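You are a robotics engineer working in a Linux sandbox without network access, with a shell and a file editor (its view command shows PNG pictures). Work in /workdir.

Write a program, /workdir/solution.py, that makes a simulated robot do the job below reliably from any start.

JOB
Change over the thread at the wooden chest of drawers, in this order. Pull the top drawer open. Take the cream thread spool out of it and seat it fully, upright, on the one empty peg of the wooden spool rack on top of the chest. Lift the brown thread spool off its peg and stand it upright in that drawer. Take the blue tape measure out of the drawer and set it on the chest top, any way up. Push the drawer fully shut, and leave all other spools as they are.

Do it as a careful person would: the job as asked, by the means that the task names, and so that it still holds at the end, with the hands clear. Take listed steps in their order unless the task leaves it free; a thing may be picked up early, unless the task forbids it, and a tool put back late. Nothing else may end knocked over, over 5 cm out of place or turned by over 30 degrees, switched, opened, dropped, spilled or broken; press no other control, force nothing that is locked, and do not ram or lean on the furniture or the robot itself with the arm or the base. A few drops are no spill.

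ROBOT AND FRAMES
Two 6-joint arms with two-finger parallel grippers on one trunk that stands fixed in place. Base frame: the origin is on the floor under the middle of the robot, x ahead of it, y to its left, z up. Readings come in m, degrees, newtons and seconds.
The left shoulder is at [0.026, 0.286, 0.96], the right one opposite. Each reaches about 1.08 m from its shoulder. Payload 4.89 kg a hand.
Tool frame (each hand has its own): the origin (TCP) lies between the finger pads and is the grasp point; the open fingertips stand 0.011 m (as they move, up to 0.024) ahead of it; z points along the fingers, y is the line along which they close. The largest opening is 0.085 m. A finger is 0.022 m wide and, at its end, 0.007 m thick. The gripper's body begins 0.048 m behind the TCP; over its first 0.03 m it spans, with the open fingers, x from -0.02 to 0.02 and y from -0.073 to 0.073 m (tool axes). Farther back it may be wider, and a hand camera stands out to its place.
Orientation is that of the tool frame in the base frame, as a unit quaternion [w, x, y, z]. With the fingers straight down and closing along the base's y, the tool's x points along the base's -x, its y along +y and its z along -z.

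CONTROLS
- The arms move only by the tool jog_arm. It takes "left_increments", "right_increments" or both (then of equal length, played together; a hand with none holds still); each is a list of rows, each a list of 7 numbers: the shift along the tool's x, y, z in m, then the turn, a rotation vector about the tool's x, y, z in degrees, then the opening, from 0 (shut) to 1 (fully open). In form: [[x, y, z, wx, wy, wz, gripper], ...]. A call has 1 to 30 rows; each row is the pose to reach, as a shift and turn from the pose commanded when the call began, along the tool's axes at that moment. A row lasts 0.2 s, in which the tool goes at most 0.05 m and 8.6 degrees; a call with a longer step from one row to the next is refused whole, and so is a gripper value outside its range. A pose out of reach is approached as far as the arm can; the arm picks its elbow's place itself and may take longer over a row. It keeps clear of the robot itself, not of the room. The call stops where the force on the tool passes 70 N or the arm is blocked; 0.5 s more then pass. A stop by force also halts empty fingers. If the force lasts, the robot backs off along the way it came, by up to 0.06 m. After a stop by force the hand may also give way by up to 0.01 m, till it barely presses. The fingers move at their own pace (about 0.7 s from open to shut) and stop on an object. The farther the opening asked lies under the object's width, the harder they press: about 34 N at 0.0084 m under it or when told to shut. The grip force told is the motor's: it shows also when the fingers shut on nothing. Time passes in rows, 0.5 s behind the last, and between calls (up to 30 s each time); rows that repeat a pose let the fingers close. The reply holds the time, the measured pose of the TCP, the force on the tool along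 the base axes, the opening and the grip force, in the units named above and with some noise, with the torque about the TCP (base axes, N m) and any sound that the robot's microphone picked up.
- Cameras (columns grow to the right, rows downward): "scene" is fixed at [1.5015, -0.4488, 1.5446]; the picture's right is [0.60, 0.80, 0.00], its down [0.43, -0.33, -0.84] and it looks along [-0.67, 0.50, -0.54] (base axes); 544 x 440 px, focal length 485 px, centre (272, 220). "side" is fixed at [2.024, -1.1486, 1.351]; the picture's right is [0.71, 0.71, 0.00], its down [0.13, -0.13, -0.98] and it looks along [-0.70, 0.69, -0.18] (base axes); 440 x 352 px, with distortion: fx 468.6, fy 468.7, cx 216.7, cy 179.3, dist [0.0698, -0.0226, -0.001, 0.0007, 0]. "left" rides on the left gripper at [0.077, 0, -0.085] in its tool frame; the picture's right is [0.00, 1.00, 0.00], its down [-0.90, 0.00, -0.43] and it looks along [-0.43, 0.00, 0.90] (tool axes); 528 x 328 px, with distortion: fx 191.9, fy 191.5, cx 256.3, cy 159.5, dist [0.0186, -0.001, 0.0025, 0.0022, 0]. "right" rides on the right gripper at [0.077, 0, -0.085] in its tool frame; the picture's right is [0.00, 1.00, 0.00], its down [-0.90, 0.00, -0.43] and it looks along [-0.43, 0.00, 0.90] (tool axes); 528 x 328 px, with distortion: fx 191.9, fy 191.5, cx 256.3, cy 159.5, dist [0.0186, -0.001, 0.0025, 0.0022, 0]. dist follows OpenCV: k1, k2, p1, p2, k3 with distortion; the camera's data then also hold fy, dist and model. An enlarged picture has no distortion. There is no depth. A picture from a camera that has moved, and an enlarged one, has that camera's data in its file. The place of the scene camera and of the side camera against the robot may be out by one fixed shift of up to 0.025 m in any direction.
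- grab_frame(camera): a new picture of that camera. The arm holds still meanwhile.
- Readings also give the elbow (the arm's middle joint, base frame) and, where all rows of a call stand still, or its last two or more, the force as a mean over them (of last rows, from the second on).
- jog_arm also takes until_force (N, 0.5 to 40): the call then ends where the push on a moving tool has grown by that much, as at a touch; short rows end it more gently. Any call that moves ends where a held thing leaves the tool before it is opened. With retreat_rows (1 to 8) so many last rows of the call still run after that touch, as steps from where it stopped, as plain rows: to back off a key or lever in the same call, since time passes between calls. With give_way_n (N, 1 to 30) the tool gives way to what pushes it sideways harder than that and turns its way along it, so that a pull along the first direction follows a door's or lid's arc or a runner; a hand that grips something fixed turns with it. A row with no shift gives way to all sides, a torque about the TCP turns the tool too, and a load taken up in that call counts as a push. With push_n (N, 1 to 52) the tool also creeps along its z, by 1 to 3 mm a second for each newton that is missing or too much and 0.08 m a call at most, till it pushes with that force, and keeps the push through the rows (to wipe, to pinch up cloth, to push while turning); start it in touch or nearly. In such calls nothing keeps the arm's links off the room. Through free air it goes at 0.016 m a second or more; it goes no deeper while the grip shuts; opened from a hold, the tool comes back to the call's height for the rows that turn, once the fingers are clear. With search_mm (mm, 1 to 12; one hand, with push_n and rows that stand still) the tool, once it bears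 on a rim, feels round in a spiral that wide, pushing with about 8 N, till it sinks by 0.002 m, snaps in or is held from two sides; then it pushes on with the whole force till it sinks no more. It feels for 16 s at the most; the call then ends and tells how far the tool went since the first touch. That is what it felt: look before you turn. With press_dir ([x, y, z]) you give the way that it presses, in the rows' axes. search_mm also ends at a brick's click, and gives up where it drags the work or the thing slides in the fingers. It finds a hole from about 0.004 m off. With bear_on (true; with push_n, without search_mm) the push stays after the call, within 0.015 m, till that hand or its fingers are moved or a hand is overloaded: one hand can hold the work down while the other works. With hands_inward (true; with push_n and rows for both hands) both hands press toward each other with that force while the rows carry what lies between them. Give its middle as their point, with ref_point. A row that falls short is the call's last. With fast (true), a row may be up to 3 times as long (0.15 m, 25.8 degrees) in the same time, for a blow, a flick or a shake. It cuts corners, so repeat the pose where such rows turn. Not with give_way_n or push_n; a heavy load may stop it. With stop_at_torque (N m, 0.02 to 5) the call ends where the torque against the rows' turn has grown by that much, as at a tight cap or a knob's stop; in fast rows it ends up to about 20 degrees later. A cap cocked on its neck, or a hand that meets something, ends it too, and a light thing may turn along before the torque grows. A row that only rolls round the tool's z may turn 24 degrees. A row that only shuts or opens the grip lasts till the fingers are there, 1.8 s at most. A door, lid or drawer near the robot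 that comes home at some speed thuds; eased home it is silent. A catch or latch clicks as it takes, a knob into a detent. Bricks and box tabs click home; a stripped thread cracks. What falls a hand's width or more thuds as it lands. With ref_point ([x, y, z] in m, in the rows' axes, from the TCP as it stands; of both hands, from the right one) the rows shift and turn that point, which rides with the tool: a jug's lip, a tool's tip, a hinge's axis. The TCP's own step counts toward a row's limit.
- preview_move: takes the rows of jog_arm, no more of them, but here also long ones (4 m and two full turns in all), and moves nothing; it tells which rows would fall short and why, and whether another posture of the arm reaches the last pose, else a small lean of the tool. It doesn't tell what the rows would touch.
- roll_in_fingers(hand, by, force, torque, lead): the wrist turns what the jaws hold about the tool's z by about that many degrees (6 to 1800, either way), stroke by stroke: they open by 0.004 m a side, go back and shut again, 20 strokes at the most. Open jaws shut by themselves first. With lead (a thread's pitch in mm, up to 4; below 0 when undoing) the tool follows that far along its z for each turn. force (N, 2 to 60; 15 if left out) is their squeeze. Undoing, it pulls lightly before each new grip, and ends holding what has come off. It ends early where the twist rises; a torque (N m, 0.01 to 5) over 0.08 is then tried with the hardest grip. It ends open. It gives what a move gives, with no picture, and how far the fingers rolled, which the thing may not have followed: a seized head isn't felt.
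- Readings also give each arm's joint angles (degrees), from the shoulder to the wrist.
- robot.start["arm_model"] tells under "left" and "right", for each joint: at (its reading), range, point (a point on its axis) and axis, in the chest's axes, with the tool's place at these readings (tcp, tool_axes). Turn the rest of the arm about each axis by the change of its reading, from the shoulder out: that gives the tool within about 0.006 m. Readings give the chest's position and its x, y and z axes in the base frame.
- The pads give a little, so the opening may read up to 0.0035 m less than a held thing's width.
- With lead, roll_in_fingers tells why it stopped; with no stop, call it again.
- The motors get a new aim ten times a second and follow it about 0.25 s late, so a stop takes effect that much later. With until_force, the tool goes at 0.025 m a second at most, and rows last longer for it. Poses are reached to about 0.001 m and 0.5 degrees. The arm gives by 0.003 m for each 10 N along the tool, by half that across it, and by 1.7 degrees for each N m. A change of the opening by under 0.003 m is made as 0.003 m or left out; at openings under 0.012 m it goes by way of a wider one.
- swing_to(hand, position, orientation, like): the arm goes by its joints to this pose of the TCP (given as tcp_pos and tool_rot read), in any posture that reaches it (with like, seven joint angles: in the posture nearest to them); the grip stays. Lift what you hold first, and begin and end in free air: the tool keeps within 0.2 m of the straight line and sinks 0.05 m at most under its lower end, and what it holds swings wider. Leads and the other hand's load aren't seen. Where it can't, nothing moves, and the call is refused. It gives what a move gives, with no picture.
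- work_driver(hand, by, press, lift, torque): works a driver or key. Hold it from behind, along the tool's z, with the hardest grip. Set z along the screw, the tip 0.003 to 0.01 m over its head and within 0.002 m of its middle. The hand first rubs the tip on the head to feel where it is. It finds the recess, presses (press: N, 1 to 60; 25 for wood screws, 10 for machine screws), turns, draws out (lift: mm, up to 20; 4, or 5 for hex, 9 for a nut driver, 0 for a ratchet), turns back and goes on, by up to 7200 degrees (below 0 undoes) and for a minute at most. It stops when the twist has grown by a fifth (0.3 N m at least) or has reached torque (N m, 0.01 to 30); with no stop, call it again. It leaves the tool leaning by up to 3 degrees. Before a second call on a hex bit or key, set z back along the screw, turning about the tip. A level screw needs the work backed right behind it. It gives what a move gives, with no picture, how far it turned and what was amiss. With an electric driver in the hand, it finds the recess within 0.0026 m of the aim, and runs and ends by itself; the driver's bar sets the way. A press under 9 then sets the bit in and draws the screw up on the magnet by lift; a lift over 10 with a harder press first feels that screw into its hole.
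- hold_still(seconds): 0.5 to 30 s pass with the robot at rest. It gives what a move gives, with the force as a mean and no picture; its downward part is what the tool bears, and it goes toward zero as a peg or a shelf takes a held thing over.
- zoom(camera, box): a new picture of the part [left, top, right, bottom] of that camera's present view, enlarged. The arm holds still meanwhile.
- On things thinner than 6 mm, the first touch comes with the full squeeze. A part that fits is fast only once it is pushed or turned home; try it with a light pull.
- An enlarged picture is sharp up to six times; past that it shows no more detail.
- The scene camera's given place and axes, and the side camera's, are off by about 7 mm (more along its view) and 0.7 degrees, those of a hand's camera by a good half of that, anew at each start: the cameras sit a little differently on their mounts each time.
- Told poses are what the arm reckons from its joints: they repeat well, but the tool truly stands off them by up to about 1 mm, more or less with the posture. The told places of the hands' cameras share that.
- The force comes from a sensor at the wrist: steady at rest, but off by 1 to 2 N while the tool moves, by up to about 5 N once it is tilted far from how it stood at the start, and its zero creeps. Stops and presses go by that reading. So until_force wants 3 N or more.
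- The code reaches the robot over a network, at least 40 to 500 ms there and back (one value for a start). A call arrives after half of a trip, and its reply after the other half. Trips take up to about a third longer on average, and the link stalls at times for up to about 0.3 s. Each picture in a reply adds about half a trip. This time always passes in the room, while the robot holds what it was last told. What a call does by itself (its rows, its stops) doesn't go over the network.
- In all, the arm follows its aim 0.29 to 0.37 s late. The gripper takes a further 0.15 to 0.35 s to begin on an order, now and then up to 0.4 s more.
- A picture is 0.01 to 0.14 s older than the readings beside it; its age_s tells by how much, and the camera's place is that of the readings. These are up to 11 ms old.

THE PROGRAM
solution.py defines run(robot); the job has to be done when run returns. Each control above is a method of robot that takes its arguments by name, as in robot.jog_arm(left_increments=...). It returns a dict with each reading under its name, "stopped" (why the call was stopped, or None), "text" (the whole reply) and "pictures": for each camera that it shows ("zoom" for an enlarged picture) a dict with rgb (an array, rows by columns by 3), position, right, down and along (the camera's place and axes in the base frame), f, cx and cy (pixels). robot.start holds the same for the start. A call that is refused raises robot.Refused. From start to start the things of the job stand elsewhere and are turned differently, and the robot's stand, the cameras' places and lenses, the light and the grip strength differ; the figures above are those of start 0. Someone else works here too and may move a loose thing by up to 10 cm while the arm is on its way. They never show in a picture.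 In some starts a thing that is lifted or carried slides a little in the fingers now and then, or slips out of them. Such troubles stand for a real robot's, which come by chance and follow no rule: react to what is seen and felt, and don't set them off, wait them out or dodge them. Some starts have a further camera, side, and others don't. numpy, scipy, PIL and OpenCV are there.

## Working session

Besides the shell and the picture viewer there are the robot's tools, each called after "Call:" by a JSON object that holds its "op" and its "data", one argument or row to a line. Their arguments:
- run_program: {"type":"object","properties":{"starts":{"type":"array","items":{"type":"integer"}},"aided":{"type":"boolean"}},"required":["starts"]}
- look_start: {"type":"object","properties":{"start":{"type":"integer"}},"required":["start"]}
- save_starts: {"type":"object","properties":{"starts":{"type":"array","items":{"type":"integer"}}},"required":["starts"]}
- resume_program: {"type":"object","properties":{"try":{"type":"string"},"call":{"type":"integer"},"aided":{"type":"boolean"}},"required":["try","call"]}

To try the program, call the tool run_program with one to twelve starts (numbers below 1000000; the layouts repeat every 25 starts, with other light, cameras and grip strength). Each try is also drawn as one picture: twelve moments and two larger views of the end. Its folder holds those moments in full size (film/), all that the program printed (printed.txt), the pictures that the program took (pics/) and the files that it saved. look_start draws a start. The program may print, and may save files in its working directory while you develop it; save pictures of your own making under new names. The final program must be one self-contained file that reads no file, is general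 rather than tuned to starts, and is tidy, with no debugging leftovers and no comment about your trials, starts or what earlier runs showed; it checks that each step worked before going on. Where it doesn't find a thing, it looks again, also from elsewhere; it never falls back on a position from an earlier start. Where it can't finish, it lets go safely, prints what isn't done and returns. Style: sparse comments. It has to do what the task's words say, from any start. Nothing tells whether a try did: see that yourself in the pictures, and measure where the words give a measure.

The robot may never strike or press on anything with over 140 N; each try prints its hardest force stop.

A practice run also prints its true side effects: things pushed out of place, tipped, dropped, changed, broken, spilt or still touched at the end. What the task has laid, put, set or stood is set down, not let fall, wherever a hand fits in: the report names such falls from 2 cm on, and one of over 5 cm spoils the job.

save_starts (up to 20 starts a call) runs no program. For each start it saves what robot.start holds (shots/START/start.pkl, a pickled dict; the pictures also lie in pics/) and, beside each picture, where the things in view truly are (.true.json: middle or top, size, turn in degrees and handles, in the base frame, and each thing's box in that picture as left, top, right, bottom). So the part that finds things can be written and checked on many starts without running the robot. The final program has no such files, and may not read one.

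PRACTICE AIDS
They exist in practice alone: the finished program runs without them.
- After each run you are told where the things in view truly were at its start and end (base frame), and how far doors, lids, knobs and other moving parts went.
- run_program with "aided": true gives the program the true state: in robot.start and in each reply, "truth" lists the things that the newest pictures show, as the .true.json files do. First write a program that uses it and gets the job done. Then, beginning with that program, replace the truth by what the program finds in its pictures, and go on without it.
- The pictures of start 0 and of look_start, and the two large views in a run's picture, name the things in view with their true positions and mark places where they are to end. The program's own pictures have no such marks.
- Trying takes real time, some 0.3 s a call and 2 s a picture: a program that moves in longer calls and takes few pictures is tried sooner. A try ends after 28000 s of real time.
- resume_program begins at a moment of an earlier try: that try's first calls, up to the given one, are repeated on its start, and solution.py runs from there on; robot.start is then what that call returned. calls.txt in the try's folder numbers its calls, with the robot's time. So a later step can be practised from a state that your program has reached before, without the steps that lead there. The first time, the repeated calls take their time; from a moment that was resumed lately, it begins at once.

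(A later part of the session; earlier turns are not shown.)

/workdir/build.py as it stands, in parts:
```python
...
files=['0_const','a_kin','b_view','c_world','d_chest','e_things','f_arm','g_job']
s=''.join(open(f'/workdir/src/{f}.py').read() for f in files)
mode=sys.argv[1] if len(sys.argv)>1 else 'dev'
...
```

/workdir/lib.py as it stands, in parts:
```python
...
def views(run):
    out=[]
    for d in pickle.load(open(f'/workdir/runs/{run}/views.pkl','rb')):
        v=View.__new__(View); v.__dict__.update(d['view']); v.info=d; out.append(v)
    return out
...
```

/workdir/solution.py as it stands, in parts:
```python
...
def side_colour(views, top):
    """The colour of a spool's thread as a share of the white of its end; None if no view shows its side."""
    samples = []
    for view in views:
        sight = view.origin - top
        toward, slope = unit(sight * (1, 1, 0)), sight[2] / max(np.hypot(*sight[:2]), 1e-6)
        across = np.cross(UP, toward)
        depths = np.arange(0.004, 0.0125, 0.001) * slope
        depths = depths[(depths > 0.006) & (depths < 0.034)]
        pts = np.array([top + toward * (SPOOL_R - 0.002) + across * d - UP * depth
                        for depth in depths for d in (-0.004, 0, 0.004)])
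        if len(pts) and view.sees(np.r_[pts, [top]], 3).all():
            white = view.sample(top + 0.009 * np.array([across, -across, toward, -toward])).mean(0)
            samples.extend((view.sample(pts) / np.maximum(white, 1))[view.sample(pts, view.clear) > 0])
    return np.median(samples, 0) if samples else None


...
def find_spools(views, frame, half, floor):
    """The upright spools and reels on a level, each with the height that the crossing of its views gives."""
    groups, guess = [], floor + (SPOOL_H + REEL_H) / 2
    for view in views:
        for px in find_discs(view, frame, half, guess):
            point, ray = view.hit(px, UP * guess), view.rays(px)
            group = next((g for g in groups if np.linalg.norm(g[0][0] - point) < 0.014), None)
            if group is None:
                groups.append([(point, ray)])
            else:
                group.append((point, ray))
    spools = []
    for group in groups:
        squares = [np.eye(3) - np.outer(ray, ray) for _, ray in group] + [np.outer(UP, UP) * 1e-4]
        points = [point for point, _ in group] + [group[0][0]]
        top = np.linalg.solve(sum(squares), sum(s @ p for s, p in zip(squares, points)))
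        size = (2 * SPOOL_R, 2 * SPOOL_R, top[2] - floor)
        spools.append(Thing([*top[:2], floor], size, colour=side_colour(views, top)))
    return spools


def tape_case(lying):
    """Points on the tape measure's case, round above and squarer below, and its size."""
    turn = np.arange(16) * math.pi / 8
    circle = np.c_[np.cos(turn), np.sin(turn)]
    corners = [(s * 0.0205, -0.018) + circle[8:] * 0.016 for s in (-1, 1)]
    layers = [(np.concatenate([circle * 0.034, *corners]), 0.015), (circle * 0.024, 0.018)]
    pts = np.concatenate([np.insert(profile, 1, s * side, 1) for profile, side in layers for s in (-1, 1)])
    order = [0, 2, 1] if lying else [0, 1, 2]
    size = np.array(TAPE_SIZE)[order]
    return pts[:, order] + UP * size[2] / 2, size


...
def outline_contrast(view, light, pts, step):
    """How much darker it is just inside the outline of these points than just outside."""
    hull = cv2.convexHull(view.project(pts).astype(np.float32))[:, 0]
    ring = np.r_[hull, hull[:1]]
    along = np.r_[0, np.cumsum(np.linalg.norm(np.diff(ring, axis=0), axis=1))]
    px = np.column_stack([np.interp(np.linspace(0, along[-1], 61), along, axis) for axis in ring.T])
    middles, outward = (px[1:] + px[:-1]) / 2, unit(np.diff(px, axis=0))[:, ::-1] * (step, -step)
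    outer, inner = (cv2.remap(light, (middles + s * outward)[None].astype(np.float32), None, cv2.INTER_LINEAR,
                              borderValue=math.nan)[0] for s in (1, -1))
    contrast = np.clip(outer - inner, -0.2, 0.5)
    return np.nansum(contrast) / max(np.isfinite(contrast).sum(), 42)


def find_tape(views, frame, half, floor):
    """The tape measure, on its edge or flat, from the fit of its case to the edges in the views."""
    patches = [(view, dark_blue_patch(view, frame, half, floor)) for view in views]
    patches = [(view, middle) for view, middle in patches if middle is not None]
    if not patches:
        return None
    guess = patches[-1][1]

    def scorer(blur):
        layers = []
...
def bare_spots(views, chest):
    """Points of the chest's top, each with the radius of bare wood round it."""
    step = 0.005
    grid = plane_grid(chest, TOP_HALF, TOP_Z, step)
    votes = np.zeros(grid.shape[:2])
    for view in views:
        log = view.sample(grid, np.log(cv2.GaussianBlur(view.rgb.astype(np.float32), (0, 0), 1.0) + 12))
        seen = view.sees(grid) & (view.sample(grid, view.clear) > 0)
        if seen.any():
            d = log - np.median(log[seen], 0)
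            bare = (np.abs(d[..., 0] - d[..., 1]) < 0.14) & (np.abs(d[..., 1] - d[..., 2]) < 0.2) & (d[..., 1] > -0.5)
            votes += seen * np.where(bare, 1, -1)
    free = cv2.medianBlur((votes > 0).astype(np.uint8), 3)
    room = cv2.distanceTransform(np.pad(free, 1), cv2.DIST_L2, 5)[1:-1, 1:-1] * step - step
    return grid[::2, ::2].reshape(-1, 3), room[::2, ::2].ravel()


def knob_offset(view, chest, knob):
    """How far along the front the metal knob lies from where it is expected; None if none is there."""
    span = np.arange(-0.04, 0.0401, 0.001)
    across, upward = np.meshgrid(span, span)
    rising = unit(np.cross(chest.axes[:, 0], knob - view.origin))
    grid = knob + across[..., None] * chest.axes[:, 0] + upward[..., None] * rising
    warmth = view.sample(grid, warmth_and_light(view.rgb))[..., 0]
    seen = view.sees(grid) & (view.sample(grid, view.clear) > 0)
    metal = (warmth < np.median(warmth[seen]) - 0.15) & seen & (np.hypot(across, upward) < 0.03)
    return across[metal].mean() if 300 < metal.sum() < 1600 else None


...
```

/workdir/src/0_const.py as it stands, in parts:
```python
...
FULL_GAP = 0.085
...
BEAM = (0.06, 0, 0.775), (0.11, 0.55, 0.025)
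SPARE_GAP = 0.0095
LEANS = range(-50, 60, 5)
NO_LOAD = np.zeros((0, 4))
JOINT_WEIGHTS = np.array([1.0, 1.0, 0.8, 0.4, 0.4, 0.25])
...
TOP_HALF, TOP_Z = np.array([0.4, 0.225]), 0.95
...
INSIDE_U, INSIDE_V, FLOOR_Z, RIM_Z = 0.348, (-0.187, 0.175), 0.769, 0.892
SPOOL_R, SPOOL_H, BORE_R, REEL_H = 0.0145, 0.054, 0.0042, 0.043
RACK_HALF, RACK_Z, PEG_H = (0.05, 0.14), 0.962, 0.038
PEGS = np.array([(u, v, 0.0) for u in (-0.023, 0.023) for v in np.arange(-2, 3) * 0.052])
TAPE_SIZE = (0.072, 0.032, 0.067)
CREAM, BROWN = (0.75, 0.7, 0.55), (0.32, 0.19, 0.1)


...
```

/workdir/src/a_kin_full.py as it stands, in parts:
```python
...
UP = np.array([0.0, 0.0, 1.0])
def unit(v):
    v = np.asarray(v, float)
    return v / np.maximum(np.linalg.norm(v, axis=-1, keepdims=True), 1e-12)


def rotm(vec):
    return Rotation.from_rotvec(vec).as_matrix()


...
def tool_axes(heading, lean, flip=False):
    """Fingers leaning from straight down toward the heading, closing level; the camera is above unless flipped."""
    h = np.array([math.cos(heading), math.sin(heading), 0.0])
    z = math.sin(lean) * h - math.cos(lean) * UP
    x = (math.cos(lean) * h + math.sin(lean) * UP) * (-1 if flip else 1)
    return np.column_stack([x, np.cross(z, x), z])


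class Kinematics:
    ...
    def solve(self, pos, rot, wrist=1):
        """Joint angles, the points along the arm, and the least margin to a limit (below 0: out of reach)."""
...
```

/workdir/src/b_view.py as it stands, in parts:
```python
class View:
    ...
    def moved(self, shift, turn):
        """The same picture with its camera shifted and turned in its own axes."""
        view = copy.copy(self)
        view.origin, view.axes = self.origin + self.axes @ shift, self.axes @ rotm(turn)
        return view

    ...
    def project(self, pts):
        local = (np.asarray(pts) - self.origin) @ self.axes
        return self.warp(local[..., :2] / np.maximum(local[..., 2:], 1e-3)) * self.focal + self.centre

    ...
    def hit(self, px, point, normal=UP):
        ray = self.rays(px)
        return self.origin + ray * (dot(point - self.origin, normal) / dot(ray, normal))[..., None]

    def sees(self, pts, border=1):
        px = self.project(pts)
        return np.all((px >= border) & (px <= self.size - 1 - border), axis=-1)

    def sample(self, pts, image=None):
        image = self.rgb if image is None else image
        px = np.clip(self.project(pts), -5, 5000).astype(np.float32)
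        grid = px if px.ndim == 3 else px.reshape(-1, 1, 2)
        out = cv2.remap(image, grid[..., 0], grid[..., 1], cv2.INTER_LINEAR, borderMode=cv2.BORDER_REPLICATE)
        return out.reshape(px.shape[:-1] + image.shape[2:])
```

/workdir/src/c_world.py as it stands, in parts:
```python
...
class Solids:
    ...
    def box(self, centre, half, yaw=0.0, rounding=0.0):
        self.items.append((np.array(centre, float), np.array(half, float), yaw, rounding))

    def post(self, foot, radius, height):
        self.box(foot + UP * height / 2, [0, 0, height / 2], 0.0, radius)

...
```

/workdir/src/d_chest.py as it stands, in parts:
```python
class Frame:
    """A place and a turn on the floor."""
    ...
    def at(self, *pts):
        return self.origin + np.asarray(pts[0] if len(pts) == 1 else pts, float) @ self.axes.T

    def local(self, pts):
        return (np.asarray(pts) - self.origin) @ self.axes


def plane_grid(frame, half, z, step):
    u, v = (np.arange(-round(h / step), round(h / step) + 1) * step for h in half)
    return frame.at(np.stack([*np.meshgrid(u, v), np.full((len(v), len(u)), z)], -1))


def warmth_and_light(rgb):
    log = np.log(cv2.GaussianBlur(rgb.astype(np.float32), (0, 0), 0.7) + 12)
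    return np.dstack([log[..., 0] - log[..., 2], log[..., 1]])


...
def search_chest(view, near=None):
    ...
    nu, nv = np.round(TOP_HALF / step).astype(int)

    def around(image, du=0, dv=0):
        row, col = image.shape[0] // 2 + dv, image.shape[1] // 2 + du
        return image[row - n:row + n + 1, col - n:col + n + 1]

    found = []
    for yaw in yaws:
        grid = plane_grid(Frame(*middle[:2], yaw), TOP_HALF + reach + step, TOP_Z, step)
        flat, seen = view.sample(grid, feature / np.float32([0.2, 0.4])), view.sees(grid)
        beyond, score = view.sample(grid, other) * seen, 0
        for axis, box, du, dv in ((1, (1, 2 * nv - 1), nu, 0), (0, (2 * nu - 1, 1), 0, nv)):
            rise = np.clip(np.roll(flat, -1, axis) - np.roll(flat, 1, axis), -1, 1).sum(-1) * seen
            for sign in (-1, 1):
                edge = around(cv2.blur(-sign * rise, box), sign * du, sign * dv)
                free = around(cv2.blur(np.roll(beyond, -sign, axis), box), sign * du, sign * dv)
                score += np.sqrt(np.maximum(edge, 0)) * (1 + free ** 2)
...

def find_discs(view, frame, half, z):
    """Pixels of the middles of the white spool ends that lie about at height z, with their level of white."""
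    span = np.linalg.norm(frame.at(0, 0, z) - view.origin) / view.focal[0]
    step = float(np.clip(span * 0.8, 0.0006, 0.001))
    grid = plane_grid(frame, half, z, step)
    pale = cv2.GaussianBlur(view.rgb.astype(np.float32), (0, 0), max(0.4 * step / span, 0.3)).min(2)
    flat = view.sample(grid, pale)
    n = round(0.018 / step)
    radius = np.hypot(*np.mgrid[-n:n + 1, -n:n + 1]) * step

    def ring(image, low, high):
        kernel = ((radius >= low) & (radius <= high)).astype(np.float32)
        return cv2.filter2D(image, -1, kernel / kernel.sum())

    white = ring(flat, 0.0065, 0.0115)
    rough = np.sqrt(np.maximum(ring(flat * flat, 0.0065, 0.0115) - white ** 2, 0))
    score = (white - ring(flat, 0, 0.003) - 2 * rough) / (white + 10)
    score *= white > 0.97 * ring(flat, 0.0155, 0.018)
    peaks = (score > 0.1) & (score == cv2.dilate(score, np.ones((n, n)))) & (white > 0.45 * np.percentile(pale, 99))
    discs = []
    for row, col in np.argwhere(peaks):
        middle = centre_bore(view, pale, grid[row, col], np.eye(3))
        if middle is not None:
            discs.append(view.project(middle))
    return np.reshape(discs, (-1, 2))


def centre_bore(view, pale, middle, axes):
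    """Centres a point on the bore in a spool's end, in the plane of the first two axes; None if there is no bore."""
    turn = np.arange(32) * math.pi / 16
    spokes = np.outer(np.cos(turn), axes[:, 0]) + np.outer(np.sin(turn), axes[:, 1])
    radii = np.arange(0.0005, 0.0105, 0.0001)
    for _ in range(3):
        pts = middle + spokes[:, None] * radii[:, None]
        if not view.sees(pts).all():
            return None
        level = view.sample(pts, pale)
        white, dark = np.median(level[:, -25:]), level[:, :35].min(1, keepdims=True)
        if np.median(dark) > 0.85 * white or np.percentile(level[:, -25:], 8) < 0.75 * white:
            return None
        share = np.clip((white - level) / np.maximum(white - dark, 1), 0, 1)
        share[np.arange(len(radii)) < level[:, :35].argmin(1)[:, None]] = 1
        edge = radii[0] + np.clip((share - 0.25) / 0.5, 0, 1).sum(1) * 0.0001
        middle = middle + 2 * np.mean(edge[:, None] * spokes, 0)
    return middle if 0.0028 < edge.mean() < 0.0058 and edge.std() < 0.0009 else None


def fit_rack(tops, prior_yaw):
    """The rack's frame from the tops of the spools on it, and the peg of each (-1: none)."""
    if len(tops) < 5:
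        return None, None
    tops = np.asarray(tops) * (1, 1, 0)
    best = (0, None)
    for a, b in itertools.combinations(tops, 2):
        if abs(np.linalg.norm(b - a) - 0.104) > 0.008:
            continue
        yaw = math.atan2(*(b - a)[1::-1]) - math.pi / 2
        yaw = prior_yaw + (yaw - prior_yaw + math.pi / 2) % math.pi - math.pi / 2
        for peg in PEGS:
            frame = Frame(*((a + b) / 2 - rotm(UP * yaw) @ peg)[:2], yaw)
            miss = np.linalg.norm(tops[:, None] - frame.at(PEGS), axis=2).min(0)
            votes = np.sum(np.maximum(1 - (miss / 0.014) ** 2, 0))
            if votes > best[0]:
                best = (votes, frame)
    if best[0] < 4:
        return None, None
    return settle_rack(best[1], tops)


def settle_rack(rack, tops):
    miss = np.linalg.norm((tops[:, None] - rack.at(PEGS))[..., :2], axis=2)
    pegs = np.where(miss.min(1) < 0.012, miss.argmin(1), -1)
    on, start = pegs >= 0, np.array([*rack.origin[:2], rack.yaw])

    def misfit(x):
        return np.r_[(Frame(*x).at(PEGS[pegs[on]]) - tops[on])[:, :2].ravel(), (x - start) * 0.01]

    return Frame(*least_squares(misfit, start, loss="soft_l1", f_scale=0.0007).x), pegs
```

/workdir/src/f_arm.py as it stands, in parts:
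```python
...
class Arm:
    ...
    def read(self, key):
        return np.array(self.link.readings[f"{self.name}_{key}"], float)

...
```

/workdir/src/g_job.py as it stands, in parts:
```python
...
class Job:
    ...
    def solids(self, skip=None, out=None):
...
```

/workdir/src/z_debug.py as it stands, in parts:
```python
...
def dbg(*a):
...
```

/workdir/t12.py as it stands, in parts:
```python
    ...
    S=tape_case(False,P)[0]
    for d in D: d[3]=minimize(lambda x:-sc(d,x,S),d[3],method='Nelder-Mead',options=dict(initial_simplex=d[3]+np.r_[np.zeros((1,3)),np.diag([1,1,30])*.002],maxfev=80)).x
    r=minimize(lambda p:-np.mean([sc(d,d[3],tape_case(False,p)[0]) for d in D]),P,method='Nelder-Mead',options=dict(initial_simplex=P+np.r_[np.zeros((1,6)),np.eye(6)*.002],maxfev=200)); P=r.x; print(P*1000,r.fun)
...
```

```bash
cd /workdir && mkdir -p old && cp -r src old/src_v1 && rm -f src/a_kin_full.py src/old_d_chest.py src/x_*.py && python3 - <<'E'
import re
def sub(f,a,b,n=1):
    s=open(f'src/{f}.py').read(); assert s.count(a)>=1,(f,a); 
    if n==1: assert s.count(a)==1,(f,a,s.count(a))
    open(f'src/{f}.py','w').write(s.replace(a,b))
sub('0_const','''SPARE_GAP = 0.0095
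LEANS = range(-50, 60, 5)
''','''LEANS, RAISING_LEANS = range(-50, 60, 5), (-55, -50, -45, -40, -35, 40, 45, 50, 55, 60, 65)
''')
sub('0_const','''TAPE_SIZE = (0.072, 0.032, 0.067)
CREAM, BROWN = (0.75, 0.7, 0.55), (0.32, 0.19, 0.1)
''','''UPRIGHT, LYING = (2 * SPOOL_R, 2 * SPOOL_R, SPOOL_H), (2 * SPOOL_R, SPOOL_H, 2 * SPOOL_R)
TAPE_SIZE = (0.072, 0.032, 0.067)

# Colours, as shares of the white of a spool's end.
CREAM, BROWN = (0.75, 0.69, 0.55), (0.31, 0.19, 0.115)
WOOD, LINING = (0.81, 0.68, 0.53), (0.74, 0.73, 0.74)
''')
sub('0_const','SPOOL_R, SPOOL_H, BORE_R, REEL_H = 0.0145, 0.054, 0.0042, 0.043','SPOOL_R, SPOOL_H, REEL_H = 0.0145, 0.054, 0.043')
sub('b_view','''    def sample(self''','''    def shows(self, pts):
        return self.sees(pts) & (self.sample(pts, self.clear) > 0)

    def sample(self''')

sub('d_chest','''

def plane_grid(frame, half, z, step):
    u, v = (np.arange(-round(h / step), round(h / step) + 1) * step for h in half)
    return frame.at(np.stack([*np.meshgrid(u, v), np.full((len(v), len(u)), z)], -1))
''','''
    def area(self, half, z, u=0.0, v=0.0):
        return Area(self.at(u, v, z), half, self.yaw)


class Area:
    """A level rectangle."""

    def __init__(self, middle, half, yaw=0.0):
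        self.middle, self.half, self.yaw = np.array(middle, float), np.ones(2) * half, yaw
        self.frame, self.z = Frame(*middle[:2], yaw), middle[2]

    def raised(self, rise, margin=0.0):
        return Area(self.middle + UP * rise, np.maximum(self.half + margin, 0), self.yaw)

    def grid(self, step):
        u, v = (np.arange(-round(h / step), round(h / step) + 1) * step for h in self.half)
        return self.frame.at(np.stack([*np.meshgrid(u, v), np.full((len(v), len(u)), self.z)], -1))

    def points(self, step):
        return self.grid(step).reshape(-1, 3)

    def covers(self, pts):
        return np.all(np.abs(self.frame.local(pts)[..., :2]) < self.half, axis=-1)
''')
sub('d_chest','plane_grid(Frame(*middle[:2], yaw), TOP_HALF + reach + step, TOP_Z, step)','Frame(*middle[:2], yaw).area(TOP_HALF + reach + step, TOP_Z).grid(step)')
sub('d_chest','''def find_discs(view, frame, half, z):
    """Pixels of the middles of the white spool ends that lie about at height z, with their level of white."""
    span = np.linalg.norm(frame.at(0, 0, z) - view.origin) / view.focal[0]
    step = float(np.clip(span * 0.8, 0.0006, 0.001))
    grid = plane_grid(frame, half, z, step)
''','''def find_discs(view, area):
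    """The middles of the white spool ends that show in this area."""
    span = np.linalg.norm(area.middle - view.origin) / view.focal[0]
    step = float(np.clip(span * 0.8, 0.0006, 0.001))
    grid = area.grid(step)
''')
s=open('src/d_chest.py').read()
a=s.index('    discs = []\n    for row, col in np.argwhere(peaks)'); b=s.index('def fit_rack')
s=s[:a]+'''    middles = [centre_bore(view, pale, point) for point in grid[peaks & view.shows(grid)]]
    return np.reshape([middle for middle in middles if middle is not None], (-1, 3))


def centre_bore(view, pale, middle):
    """Centres a point on the bore in a spool's upper end; None if there is no bore."""
    turn = np.arange(32) * math.pi / 16
    spokes = np.c_[np.cos(turn), np.sin(turn), 0 * turn]
'''+s[s.index('    radii = np.arange(0.0005, 0.0105'):b]+'''def fit_rack(tops, prior_yaw):
    """The rack's frame from the tops of the spools on it; None if they don't stand like that."""
    tops, best = tops * (1, 1, 0), (4, None)
    for a, b in itertools.combinations(tops, 2):
        if abs(np.linalg.norm(b - a) - 0.104) > 0.008:
            continue
        yaw = prior_yaw + (math.atan2(*(b - a)[1::-1]) - prior_yaw) % math.pi - math.pi / 2
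        for peg in PEGS:
            frame = Frame(*((a + b) / 2 - rotm(UP * yaw) @ peg)[:2], yaw)
            miss = np.linalg.norm(tops[:, None] - frame.at(PEGS), axis=2).min(0)
            votes = np.sum(np.maximum(1 - (miss / 0.014) ** 2, 0))
            if votes > best[0]:
                best = (votes, frame)
    return best[1] and settle_rack(best[1], tops)


def pegs_under(rack, tops):
    """The peg that each of these tops stands on, or -1."""
    miss = np.linalg.norm((tops[:, None] - rack.at(PEGS))[..., :2], axis=2)
    return np.where(miss.min(1) < 0.013, miss.argmin(1), -1)


def settle_rack(rack, tops):
    pegs, start = pegs_under(rack, tops), np.array([*rack.origin[:2], rack.yaw])

    def misfit(x):
        return np.r_[(Frame(*x).at(PEGS[pegs]) - tops)[pegs >= 0, :2].ravel(), (x - start) * 0.01]

    return Frame(*least_squares(misfit, start, loss="soft_l1", f_scale=0.0007).x)


def calibrate(views, rack):
    """The shift and turn of the hand's camera that make its views of the rack's spools agree, and what is left."""
    z, seen = RACK_Z + SPOOL_H, []
    for view in views:
        tops = find_discs(view, rack.area(np.add(RACK_HALF, 0.02), z))
        pegs = pegs_under(rack, tops)
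        if np.sum(pegs >= 0) >= 5:
            seen.append((view, view.project(tops[pegs >= 0]), pegs[pegs >= 0]))
    if len(seen) < 3:
        return None, math.inf

    def misses(x):
        places, slack = Frame(*x[6:9]).at(PEGS + UP * z), x[9:].reshape(-1, 3)
        return np.concatenate([(view.moved(x[:3], x[3:6]).hit(px, UP * z - s) + s - places[pegs])[:, :2].ravel()
                               for (view, px, pegs), s in zip(seen, slack)])

    def misfit(x):
        return np.r_[2.5 * np.arcsinh(misses(x) / 0.0005), x[:3] / 0.004, x[3:6] / 0.005, x[9:] / 0.0006]

    x = least_squares(misfit, np.r_[np.zeros(6), rack.origin[:2], rack.yaw, np.zeros(3 * len(seen))], x_scale=0.01).x
    return x[:6], max(np.percentile(np.abs(misses(x)), 90), np.abs(x[9:]).max() / 3)
'''
open('src/d_chest.py','w').write(s)
E
cat > src/e_things.py <<'E'


def attitudes(headings, leans):
    return np.array([tool_axes(heading, math.radians(lean)) for heading in headings for lean in leans])


class Thing:
    """A loose thing: the middle of its foot, its length, width and height, and its turn unless it stands round."""

    def __init__(self, foot, size=UPRIGHT, yaw=None, colour=None):
        self.foot, self.size, self.yaw, self.colour = np.array(foot, float), np.array(size), yaw, colour
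        self.middle, self.top = self.foot + UP * size[2] / 2, self.foot + UP * size[2]
        self.lying = tuple(size) == LYING

    def holds(self):
        """Grips that keep it the same way up, each with the attitudes of the hand that take it so."""
        if self.yaw is None:
            headings, ways = np.radians(np.arange(0, 360, 5)), [(0.013, 0.005), (0.007, 0.012)]
        else:
            headings = self.yaw + np.arange(0, 2 * math.pi, math.pi / (2 if self.size[1] > 0.06 else 1))
            ways = [(0.028, 0.0), (0.016, 0.01)] if self.size[2] > 0.05 else [(self.size[2] - 0.014, 0.014)]
        return [(Grip(self, lean, *way, cost=0.04 * abs(lean - 12) + 1.5 * rank), attitudes(headings, [lean]))
                for lean in LEANS for rank, way in enumerate(ways)]

    def raising_holds(self, headings):
        """Grips on a lying spool that stand it up with a quarter turn of the hand."""
        return [(Grip(Thing(self.foot, colour=self.colour), lean, 0.02, 0.0175),
                 attitudes(headings, [lean - math.copysign(90, lean)])) for lean in RAISING_LEANS]

    def add_to(self, solids):
        if self.yaw is None:
            solids.post(self.foot, self.size[0] / 2, self.size[2])
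        else:
            solids.box(self.middle, self.size / 2, self.yaw)


class Grip:
    """How a thing sits in a hand that leans by so many degrees: held so far under its top and ahead of the TCP."""

    def __init__(self, thing, lean, depth, ahead, cost=0.0):
        self.thing, self.lean, self.cost, self.width = thing, lean, cost, thing.size[1]
        self.opening = min(self.width + (0.0095 if thing.yaw is None else 0.015), FULL_GAP)
        rot = tool_axes(0, math.radians(lean))
        self.middle = np.array([0, 0, ahead]) - rot[2] * (thing.size[2] / 2 - depth)
        radius = min(thing.size) / 2
        spans = [np.linspace(-1, 1, 3) * (s / 2 - radius) for s in thing.size]
        pts = np.unique(np.array(list(itertools.product(*spans))).round(4), axis=0)
        self.balls = np.c_[self.middle + pts @ rot, np.full(len(pts), radius * 1.2)]

    def tcp(self, middle, rot):
        return middle - rot @ self.middle

    def standing(self, foot, rot):
        return self.tcp(foot + UP * self.thing.size[2] / 2, rot)


def side_colour(views, top):
    """The colour of a spool's thread as a share of the white of its end; None if no view shows its side."""
    samples = []
    for view in views:
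        sight = view.origin - top
        toward, slope = unit(sight * (1, 1, 0)), sight[2] / max(np.hypot(*sight[:2]), 1e-6)
        across = np.cross(UP, toward)
        depths = np.arange(0.004, 0.0125, 0.001) * slope
        depths = depths[(depths > 0.006) & (depths < 0.034)]
        pts = np.array([top + toward * (SPOOL_R - 0.002) + across * d - UP * depth
                        for depth in depths for d in (-0.004, 0, 0.004)])
        if len(pts) and view.sees(np.r_[pts, [top]], 3).all():
            white = view.sample(top + 0.009 * np.array([across, -across, toward, -toward])).mean(0)
            samples.extend((view.sample(pts) / np.maximum(white, 1))[view.shows(pts)])
    return np.median(samples, 0) if samples else None


def unlike(colour, wanted):
    """How far colours are from the wanted one; the shade counts less than the hue."""
    if colour is None:
        return math.inf
    d = np.log(colour + 0.05) - np.log(np.array(wanted) + 0.05)
    shade = d.mean(-1)
    return np.hypot(np.linalg.norm(d - shade[..., None], axis=-1), 0.5 * shade)


def find_spools(views, level):
    """The upright spools and reels on a level, each with the height that the crossing of its views gives."""
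    groups = []
    for view in views:
        for point in find_discs(view, level.raised((SPOOL_H + REEL_H) / 2)):
            group = next((g for g in groups if np.linalg.norm(g[0][0] - point) < 0.018), None)
            if group is None:
                groups.append(group := [])
            group.append((point, unit(point - view.origin)))
    spools = []
    for group in groups:
        squares = [np.eye(3) - np.outer(ray, ray) for _, ray in group] + [np.outer(UP, UP) * 1e-4]
        points = [point for point, _ in group] + [group[0][0]]
        top = np.linalg.solve(sum(squares), sum(s @ p for s, p in zip(squares, points)))
        spools.append(Thing([*top[:2], level.z], (*UPRIGHT[:2], top[2] - level.z), colour=side_colour(views, top)))
    return spools


def polish(cost, x, reach):
    simplex = x + np.r_[np.zeros((1, 3)), np.diag([1, 1, 30]) * reach]
    return minimize(cost, x, method="Nelder-Mead", options={"initial_simplex": simplex, "maxfev": 60}).x


def thread_map(view, level, colour):
    """How unlike this thread each pixel is, with the level's own colour as the measure of the light."""
    rgb = cv2.GaussianBlur(view.rgb.astype(np.float32), (0, 0), 0.8)
    grid = level.grid(0.005)
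    shown = view.shows(grid)
    if shown.sum() < 20:
        return np.full(rgb.shape[:2], math.nan, np.float32)
    white = np.median(view.sample(grid, rgb)[shown], 0) / (WOOD if level.z > RIM_Z else LINING)
    return np.where(view.clear > 0, np.minimum(unlike(rgb / white, colour), 0.6), math.nan).astype(np.float32)


def thread_edges(view, image, middle, yaw):
    """How plainly the thread ends at the two sides and the two rims of a spool that lies here."""
    axis = np.array([-math.sin(yaw), math.cos(yaw), 0])
    side = unit(np.cross(axis, view.origin - middle))
    front = np.cross(side, axis)
    along, turn = np.linspace(-0.02, 0.02, 7)[:, None], np.linspace(-0.8, 0.8, 7)[:, None]
    arc = SPOOL_R * (np.cos(turn) * front + np.sin(turn) * side)
    pts = middle + np.array([[along * axis + s * side * (SPOOL_R - 0.001 + d) for s in (-1, 1)]
                             + [arc + s * axis * (SPOOL_H / 2 - 0.0035 + d) for s in (-1, 1)] for d in (-0.0025, 0.0025)])
    inner, outer = np.where(view.sees(pts), view.sample(pts, image), math.nan)
    return outer - inner


def find_lying(views, level, colour):
    """The spool of this colour that lies on its side on a level, or None."""
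    step, images = 0.002, [thread_map(view, level, colour) for view in views]
    grid = level.raised(1.3 * SPOOL_R, 0.02).grid(step)
    flats = np.array([np.where(view.sees(grid), view.sample(grid, image), math.nan) for view, image in zip(views, images)])
    flat = (np.nansum(flats, 0) + 0.003) / (np.isfinite(flats).sum(0) + 0.01)
    v, u = np.mgrid[-18:19, -18:19] * step
    starts = []
    for yaw in np.arange(16) * math.pi / 16:
        across, along = u * math.cos(yaw) + v * math.sin(yaw), v * math.cos(yaw) - u * math.sin(yaw)
        means = []
        for a, b, half_a, half_b in ((0, 0, 19, 9), (0, 21, 19, 3), (0, -21, 19, 3), (31, 0, 4, 9), (-31, 0, 4, 9)):
            kernel = (np.abs(along * 1000 - a) <= half_a) & (np.abs(across * 1000 - b) <= half_b)
            means.append(cv2.filter2D(flat, -1, kernel / kernel.sum()))
        score = np.min(means[1:], 0) - 1.3 * means[0]
        starts.append((score.max(), np.r_[grid.reshape(-1, 3)[score.argmax(), :2], level.yaw + yaw]))

    def edges(x):
        middle = np.r_[x[:2], level.z + SPOOL_R]
        steps = np.concatenate([thread_edges(view, image, middle, x[2]) for view, image in zip(views, images)], 1)
        return np.nansum(steps, 1) / np.maximum(np.isfinite(steps).sum(1), 7)

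    fits = [polish(lambda x: -edges(x).sum(), x, 0.003) for _, x in sorted(starts, key=lambda s: -s[0])[:4]]
    x = max(fits, key=lambda x: edges(x).min())
    dbg("lyingfit", max(s[0] for s in starts), x, edges(x))
    return Thing([*x[:2], level.z], LYING, x[2], colour) if edges(x).min() > 0.04 else None


def tape_case(flat):
    """Points on the tape measure's case, round above and squarer below, and its size."""
    turn = np.arange(16) * math.pi / 8
    circle = np.c_[np.cos(turn), np.sin(turn)]
    corners = [(s * 0.0205, -0.018) + circle[8:] * 0.016 for s in (-1, 1)]
    layers = [(np.concatenate([circle * 0.034, *corners]), 0.015), (circle * 0.024, 0.018)]
    pts = np.concatenate([np.insert(profile, 1, s * side, 1) for profile, side in layers for s in (-1, 1)])
    order = [0, 2, 1] if flat else [0, 1, 2]
    size = np.array(TAPE_SIZE)[order]
    return pts[:, order] + UP * size[2] / 2, size


def dark_blue_patch(view, level):
    """The middle of the largest dark patch with blue in it that lies over a level."""
    rgb = cv2.GaussianBlur(view.rgb.astype(np.float32), (0, 0), 0.8)
    grid = level.grid(0.01)
    shown = view.shows(grid)
    if shown.sum() < 20:
        return None
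    blue = (rgb[..., 2] > 1.15 * rgb[..., 0] + 5) & (rgb[..., 2] > 1.1 * rgb[..., 1])
    dark = (rgb[..., 0] < 0.5 * np.percentile(view.sample(grid, rgb)[shown, 0], 60)) | blue
    n = max(int(0.008 * view.focal[0] / max(view.origin[2] - level.z, 0.1)), 3)
    dark = cv2.morphologyEx(dark.astype(np.uint8) * view.clear, cv2.MORPH_OPEN, np.ones((n, n)))
    best = (0.0007, None)
    for contour in cv2.findContours(dark, cv2.RETR_EXTERNAL, cv2.CHAIN_APPROX_NONE)[0]:
        flat = view.hit(contour[:, 0], level.middle + UP * TAPE_SIZE[2] / 2)
        inside = cv2.drawContours(np.zeros_like(dark), [contour], 0, 1, -1) > 0
        area = cv2.contourArea(flat[:, :2].astype(np.float32))
        if best[0] < area < 0.01 and level.covers(flat.mean(0)) and blue[inside].mean() > 0.02:
            best = (area, flat.mean(0))
    return best[1]


def outline_contrast(view, light, pts, step):
    """How much darker it is just inside the outline of these points than just outside."""
    hull = cv2.convexHull(view.project(pts).astype(np.float32))[:, 0]
    ring = np.r_[hull, hull[:1]]
    along = np.r_[0, np.cumsum(np.linalg.norm(np.diff(ring, axis=0), axis=1))]
    px = np.column_stack([np.interp(np.linspace(0, along[-1], 61), along, axis) for axis in ring.T])
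    middles, outward = (px[1:] + px[:-1]) / 2, unit(np.diff(px, axis=0))[:, ::-1] * (step, -step)
    outer, inner = (cv2.remap(light, (middles + s * outward)[None].astype(np.float32), None, cv2.INTER_LINEAR,
                              borderValue=math.nan)[0] for s in (1, -1))
    contrast = np.clip(outer - inner, -0.2, 0.5)
    return np.nansum(contrast) / max(np.isfinite(contrast).sum(), 42)


def find_tape(views, level):
    """The tape measure, on its edge or flat, from the fit of its case to the edges in the views."""
    patches = [(view, dark_blue_patch(view, level)) for view in views]
    patches = [(view, middle) for view, middle in patches if middle is not None]
    if not patches:
        return None
    guess = patches[-1][1]

    def cost(blur, shape):
        layers = []
        for view, _ in patches:
            sigma = max(blur * view.focal[0] / np.linalg.norm(view.origin - guess), 0.6)
            light = cv2.GaussianBlur(np.log(view.rgb[..., 0].astype(np.float32) + 12), (0, 0), sigma)
            layers.append((view, np.where(view.clear > 0, light, np.float32(math.nan)), 1.5 * sigma))
        return lambda x: -np.mean([outline_contrast(view, light, Frame(*x).at(shape + UP * level.z), step)
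                                   for view, light, step in layers])

    fits = []
    for flat in (False, True):
        shape, size = tape_case(flat)
        rough, fine = cost(0.003, shape), cost(0.001, shape)
        starts = [(guess[0] + x, guess[1] + y, yaw) for x, y in itertools.product((-0.007, 0, 0.007), repeat=2)
                  for yaw in np.arange(0, math.pi * (1 + flat), math.pi / 8)]
        for start in sorted(starts, key=rough)[:2]:
            x = polish(fine, polish(rough, start, 0.004), 0.0015)
            fits.append((-fine(x), Thing([*x[:2], level.z], size, x[2])))
    contrast, tape = max(fits, key=lambda fit: fit[0])
    dbg("tapefit", [round(fit[0], 2) for fit in fits], tape)
    return tape if contrast > 0.2 else None


def bare_spots(views, top):
    """Points of the chest's top, each with the radius of bare wood round it."""
    step = 0.005
    grid = top.grid(step)
    votes = np.zeros(grid.shape[:2])
    for view in views:
        log = view.sample(grid, np.log(cv2.GaussianBlur(view.rgb.astype(np.float32), (0, 0), 1.0) + 12))
        shown = view.shows(grid)
        if shown.any():
            d = log - np.median(log[shown], 0)
            bare = (np.abs(d[..., 0] - d[..., 1]) < 0.14) & (np.abs(d[..., 1] - d[..., 2]) < 0.2) & (d[..., 1] > -0.5)
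            votes += shown * np.where(bare, 1, -1)
    free = cv2.medianBlur((votes > 0).astype(np.uint8), 3)
    room = cv2.distanceTransform(np.pad(free, 1), cv2.DIST_L2, 5)[1:-1, 1:-1] * step - step
    return grid[::2, ::2].reshape(-1, 3), room[::2, ::2].ravel()


def knob_offset(view, chest, knob):
    """How far along the front the metal knob lies from where it is expected; None if none is there."""
    span = np.arange(-0.04, 0.0401, 0.001)
    across, upward = np.meshgrid(span, span)
    rising = unit(np.cross(chest.axes[:, 0], knob - view.origin))
    grid = knob + across[..., None] * chest.axes[:, 0] + upward[..., None] * rising
    warmth, shown = view.sample(grid, warmth_and_light(view.rgb))[..., 0], view.shows(grid)
    metal = (warmth < np.median(warmth[shown]) - 0.15) & shown & (np.hypot(across, upward) < 0.03)
    return across[metal].mean() if 300 < metal.sum() < 1600 else None
E
grep -h "gripped\|plan " runs/011_start*/log.txt | cut -c1-100 | head -24
```

```text
[38 83 161] plan left -5 [0.0036 0.     0.0458] 285.08484025352817 -7.784421685262265
[44 106 184] gripped 0.0275 [-0.1 -0.2  0.1] [ 0.     -0.0001 -0.0002]
[55 124 222] plan left -35 [0.027  0.     0.0505] 315.0848402535281 -8.69936120151651
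[60 134 236] gripped 0.0291 [-0.8 -1.6  0.8] [-0.0007  0.0004  0.0005]
[69 151 272] plan left 10 [-0.0089  0.      0.0602] 178.66799838735233 0.0253394407725116
[75 164 288] gripped 0.032 [ 0.  -0.4 -1. ] [ 0.0002 -0.0001 -0.0004]
[42 104 181] plan right 15 [-0.0122  0.      0.0574] 194.9638351273433 -10.930650924663878
[48 128 207] gripped 0.0289 [-0.4  0.1  0.6] [ 0.0003 -0.0004  0.0005]
[59 146 248] plan left 10 [-0.0071  0.      0.0454] 209.9638351273433 -6.348546633886101
[66 165 271] gripped 0.0279 [0.8 0.5 0.1] [-0.0003  0.0003 -0.    ]
[69 171 292] plan right 0 [0.    0.    0.046] 139.96383512734326 -3.103773283362806
[75 192 322] gripped 0.0292 [-0.4 -0.3  1. ] [ 0.0002  0.0001 -0.0003]
[84 208 359] plan right 20 [-0.0174  0.      0.0579] 220.68478986580138 2.61044686497691
[90 222 379] gripped 0.032 [-0.1  0.5  1.3] [0.0001 0.0003 0.0001]
[31 93 154] plan left -5 [0.0036 0.     0.0458] 310.4111277656684 -7.824593179290119
[37 117 183] gripped 0.0287 [-0.1 -0.2  1.1] [-0.     -0.0004  0.0001]
[48 138 224] plan left -35 [0.027  0.     0.0505] 315.4111277656684 -8.31155291756026
[53 151 239] gripped 0.0292 [0.4 0.6 1.5] [-0.0001  0.0007 -0.0001]
[63 174 283] plan left 10 [-0.0068  0.      0.0384] 233.2369357621272 2.220073598265769
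[70 198 314] gripped 0.032 [ 0.8 -1.1  0.3] [ 0.     -0.0008  0.0004]
[33 78 147] plan left 35 [-0.027   0.      0.0505] 285.0619405384276 -9.292415595995227
[39 99 169] gripped 0.0288 [ 0.4 -0.8  0.2] [-0.0003  0.0001  0.0003]
[41 106 190] plan right -10 [0.0071 0.     0.0454] 234.81054446728146 -7.8130413523732845
[47 131 218] gripped 0.0292 [0.4 0.5 0.1] [ 0.      0.0001 -0.    ]
```

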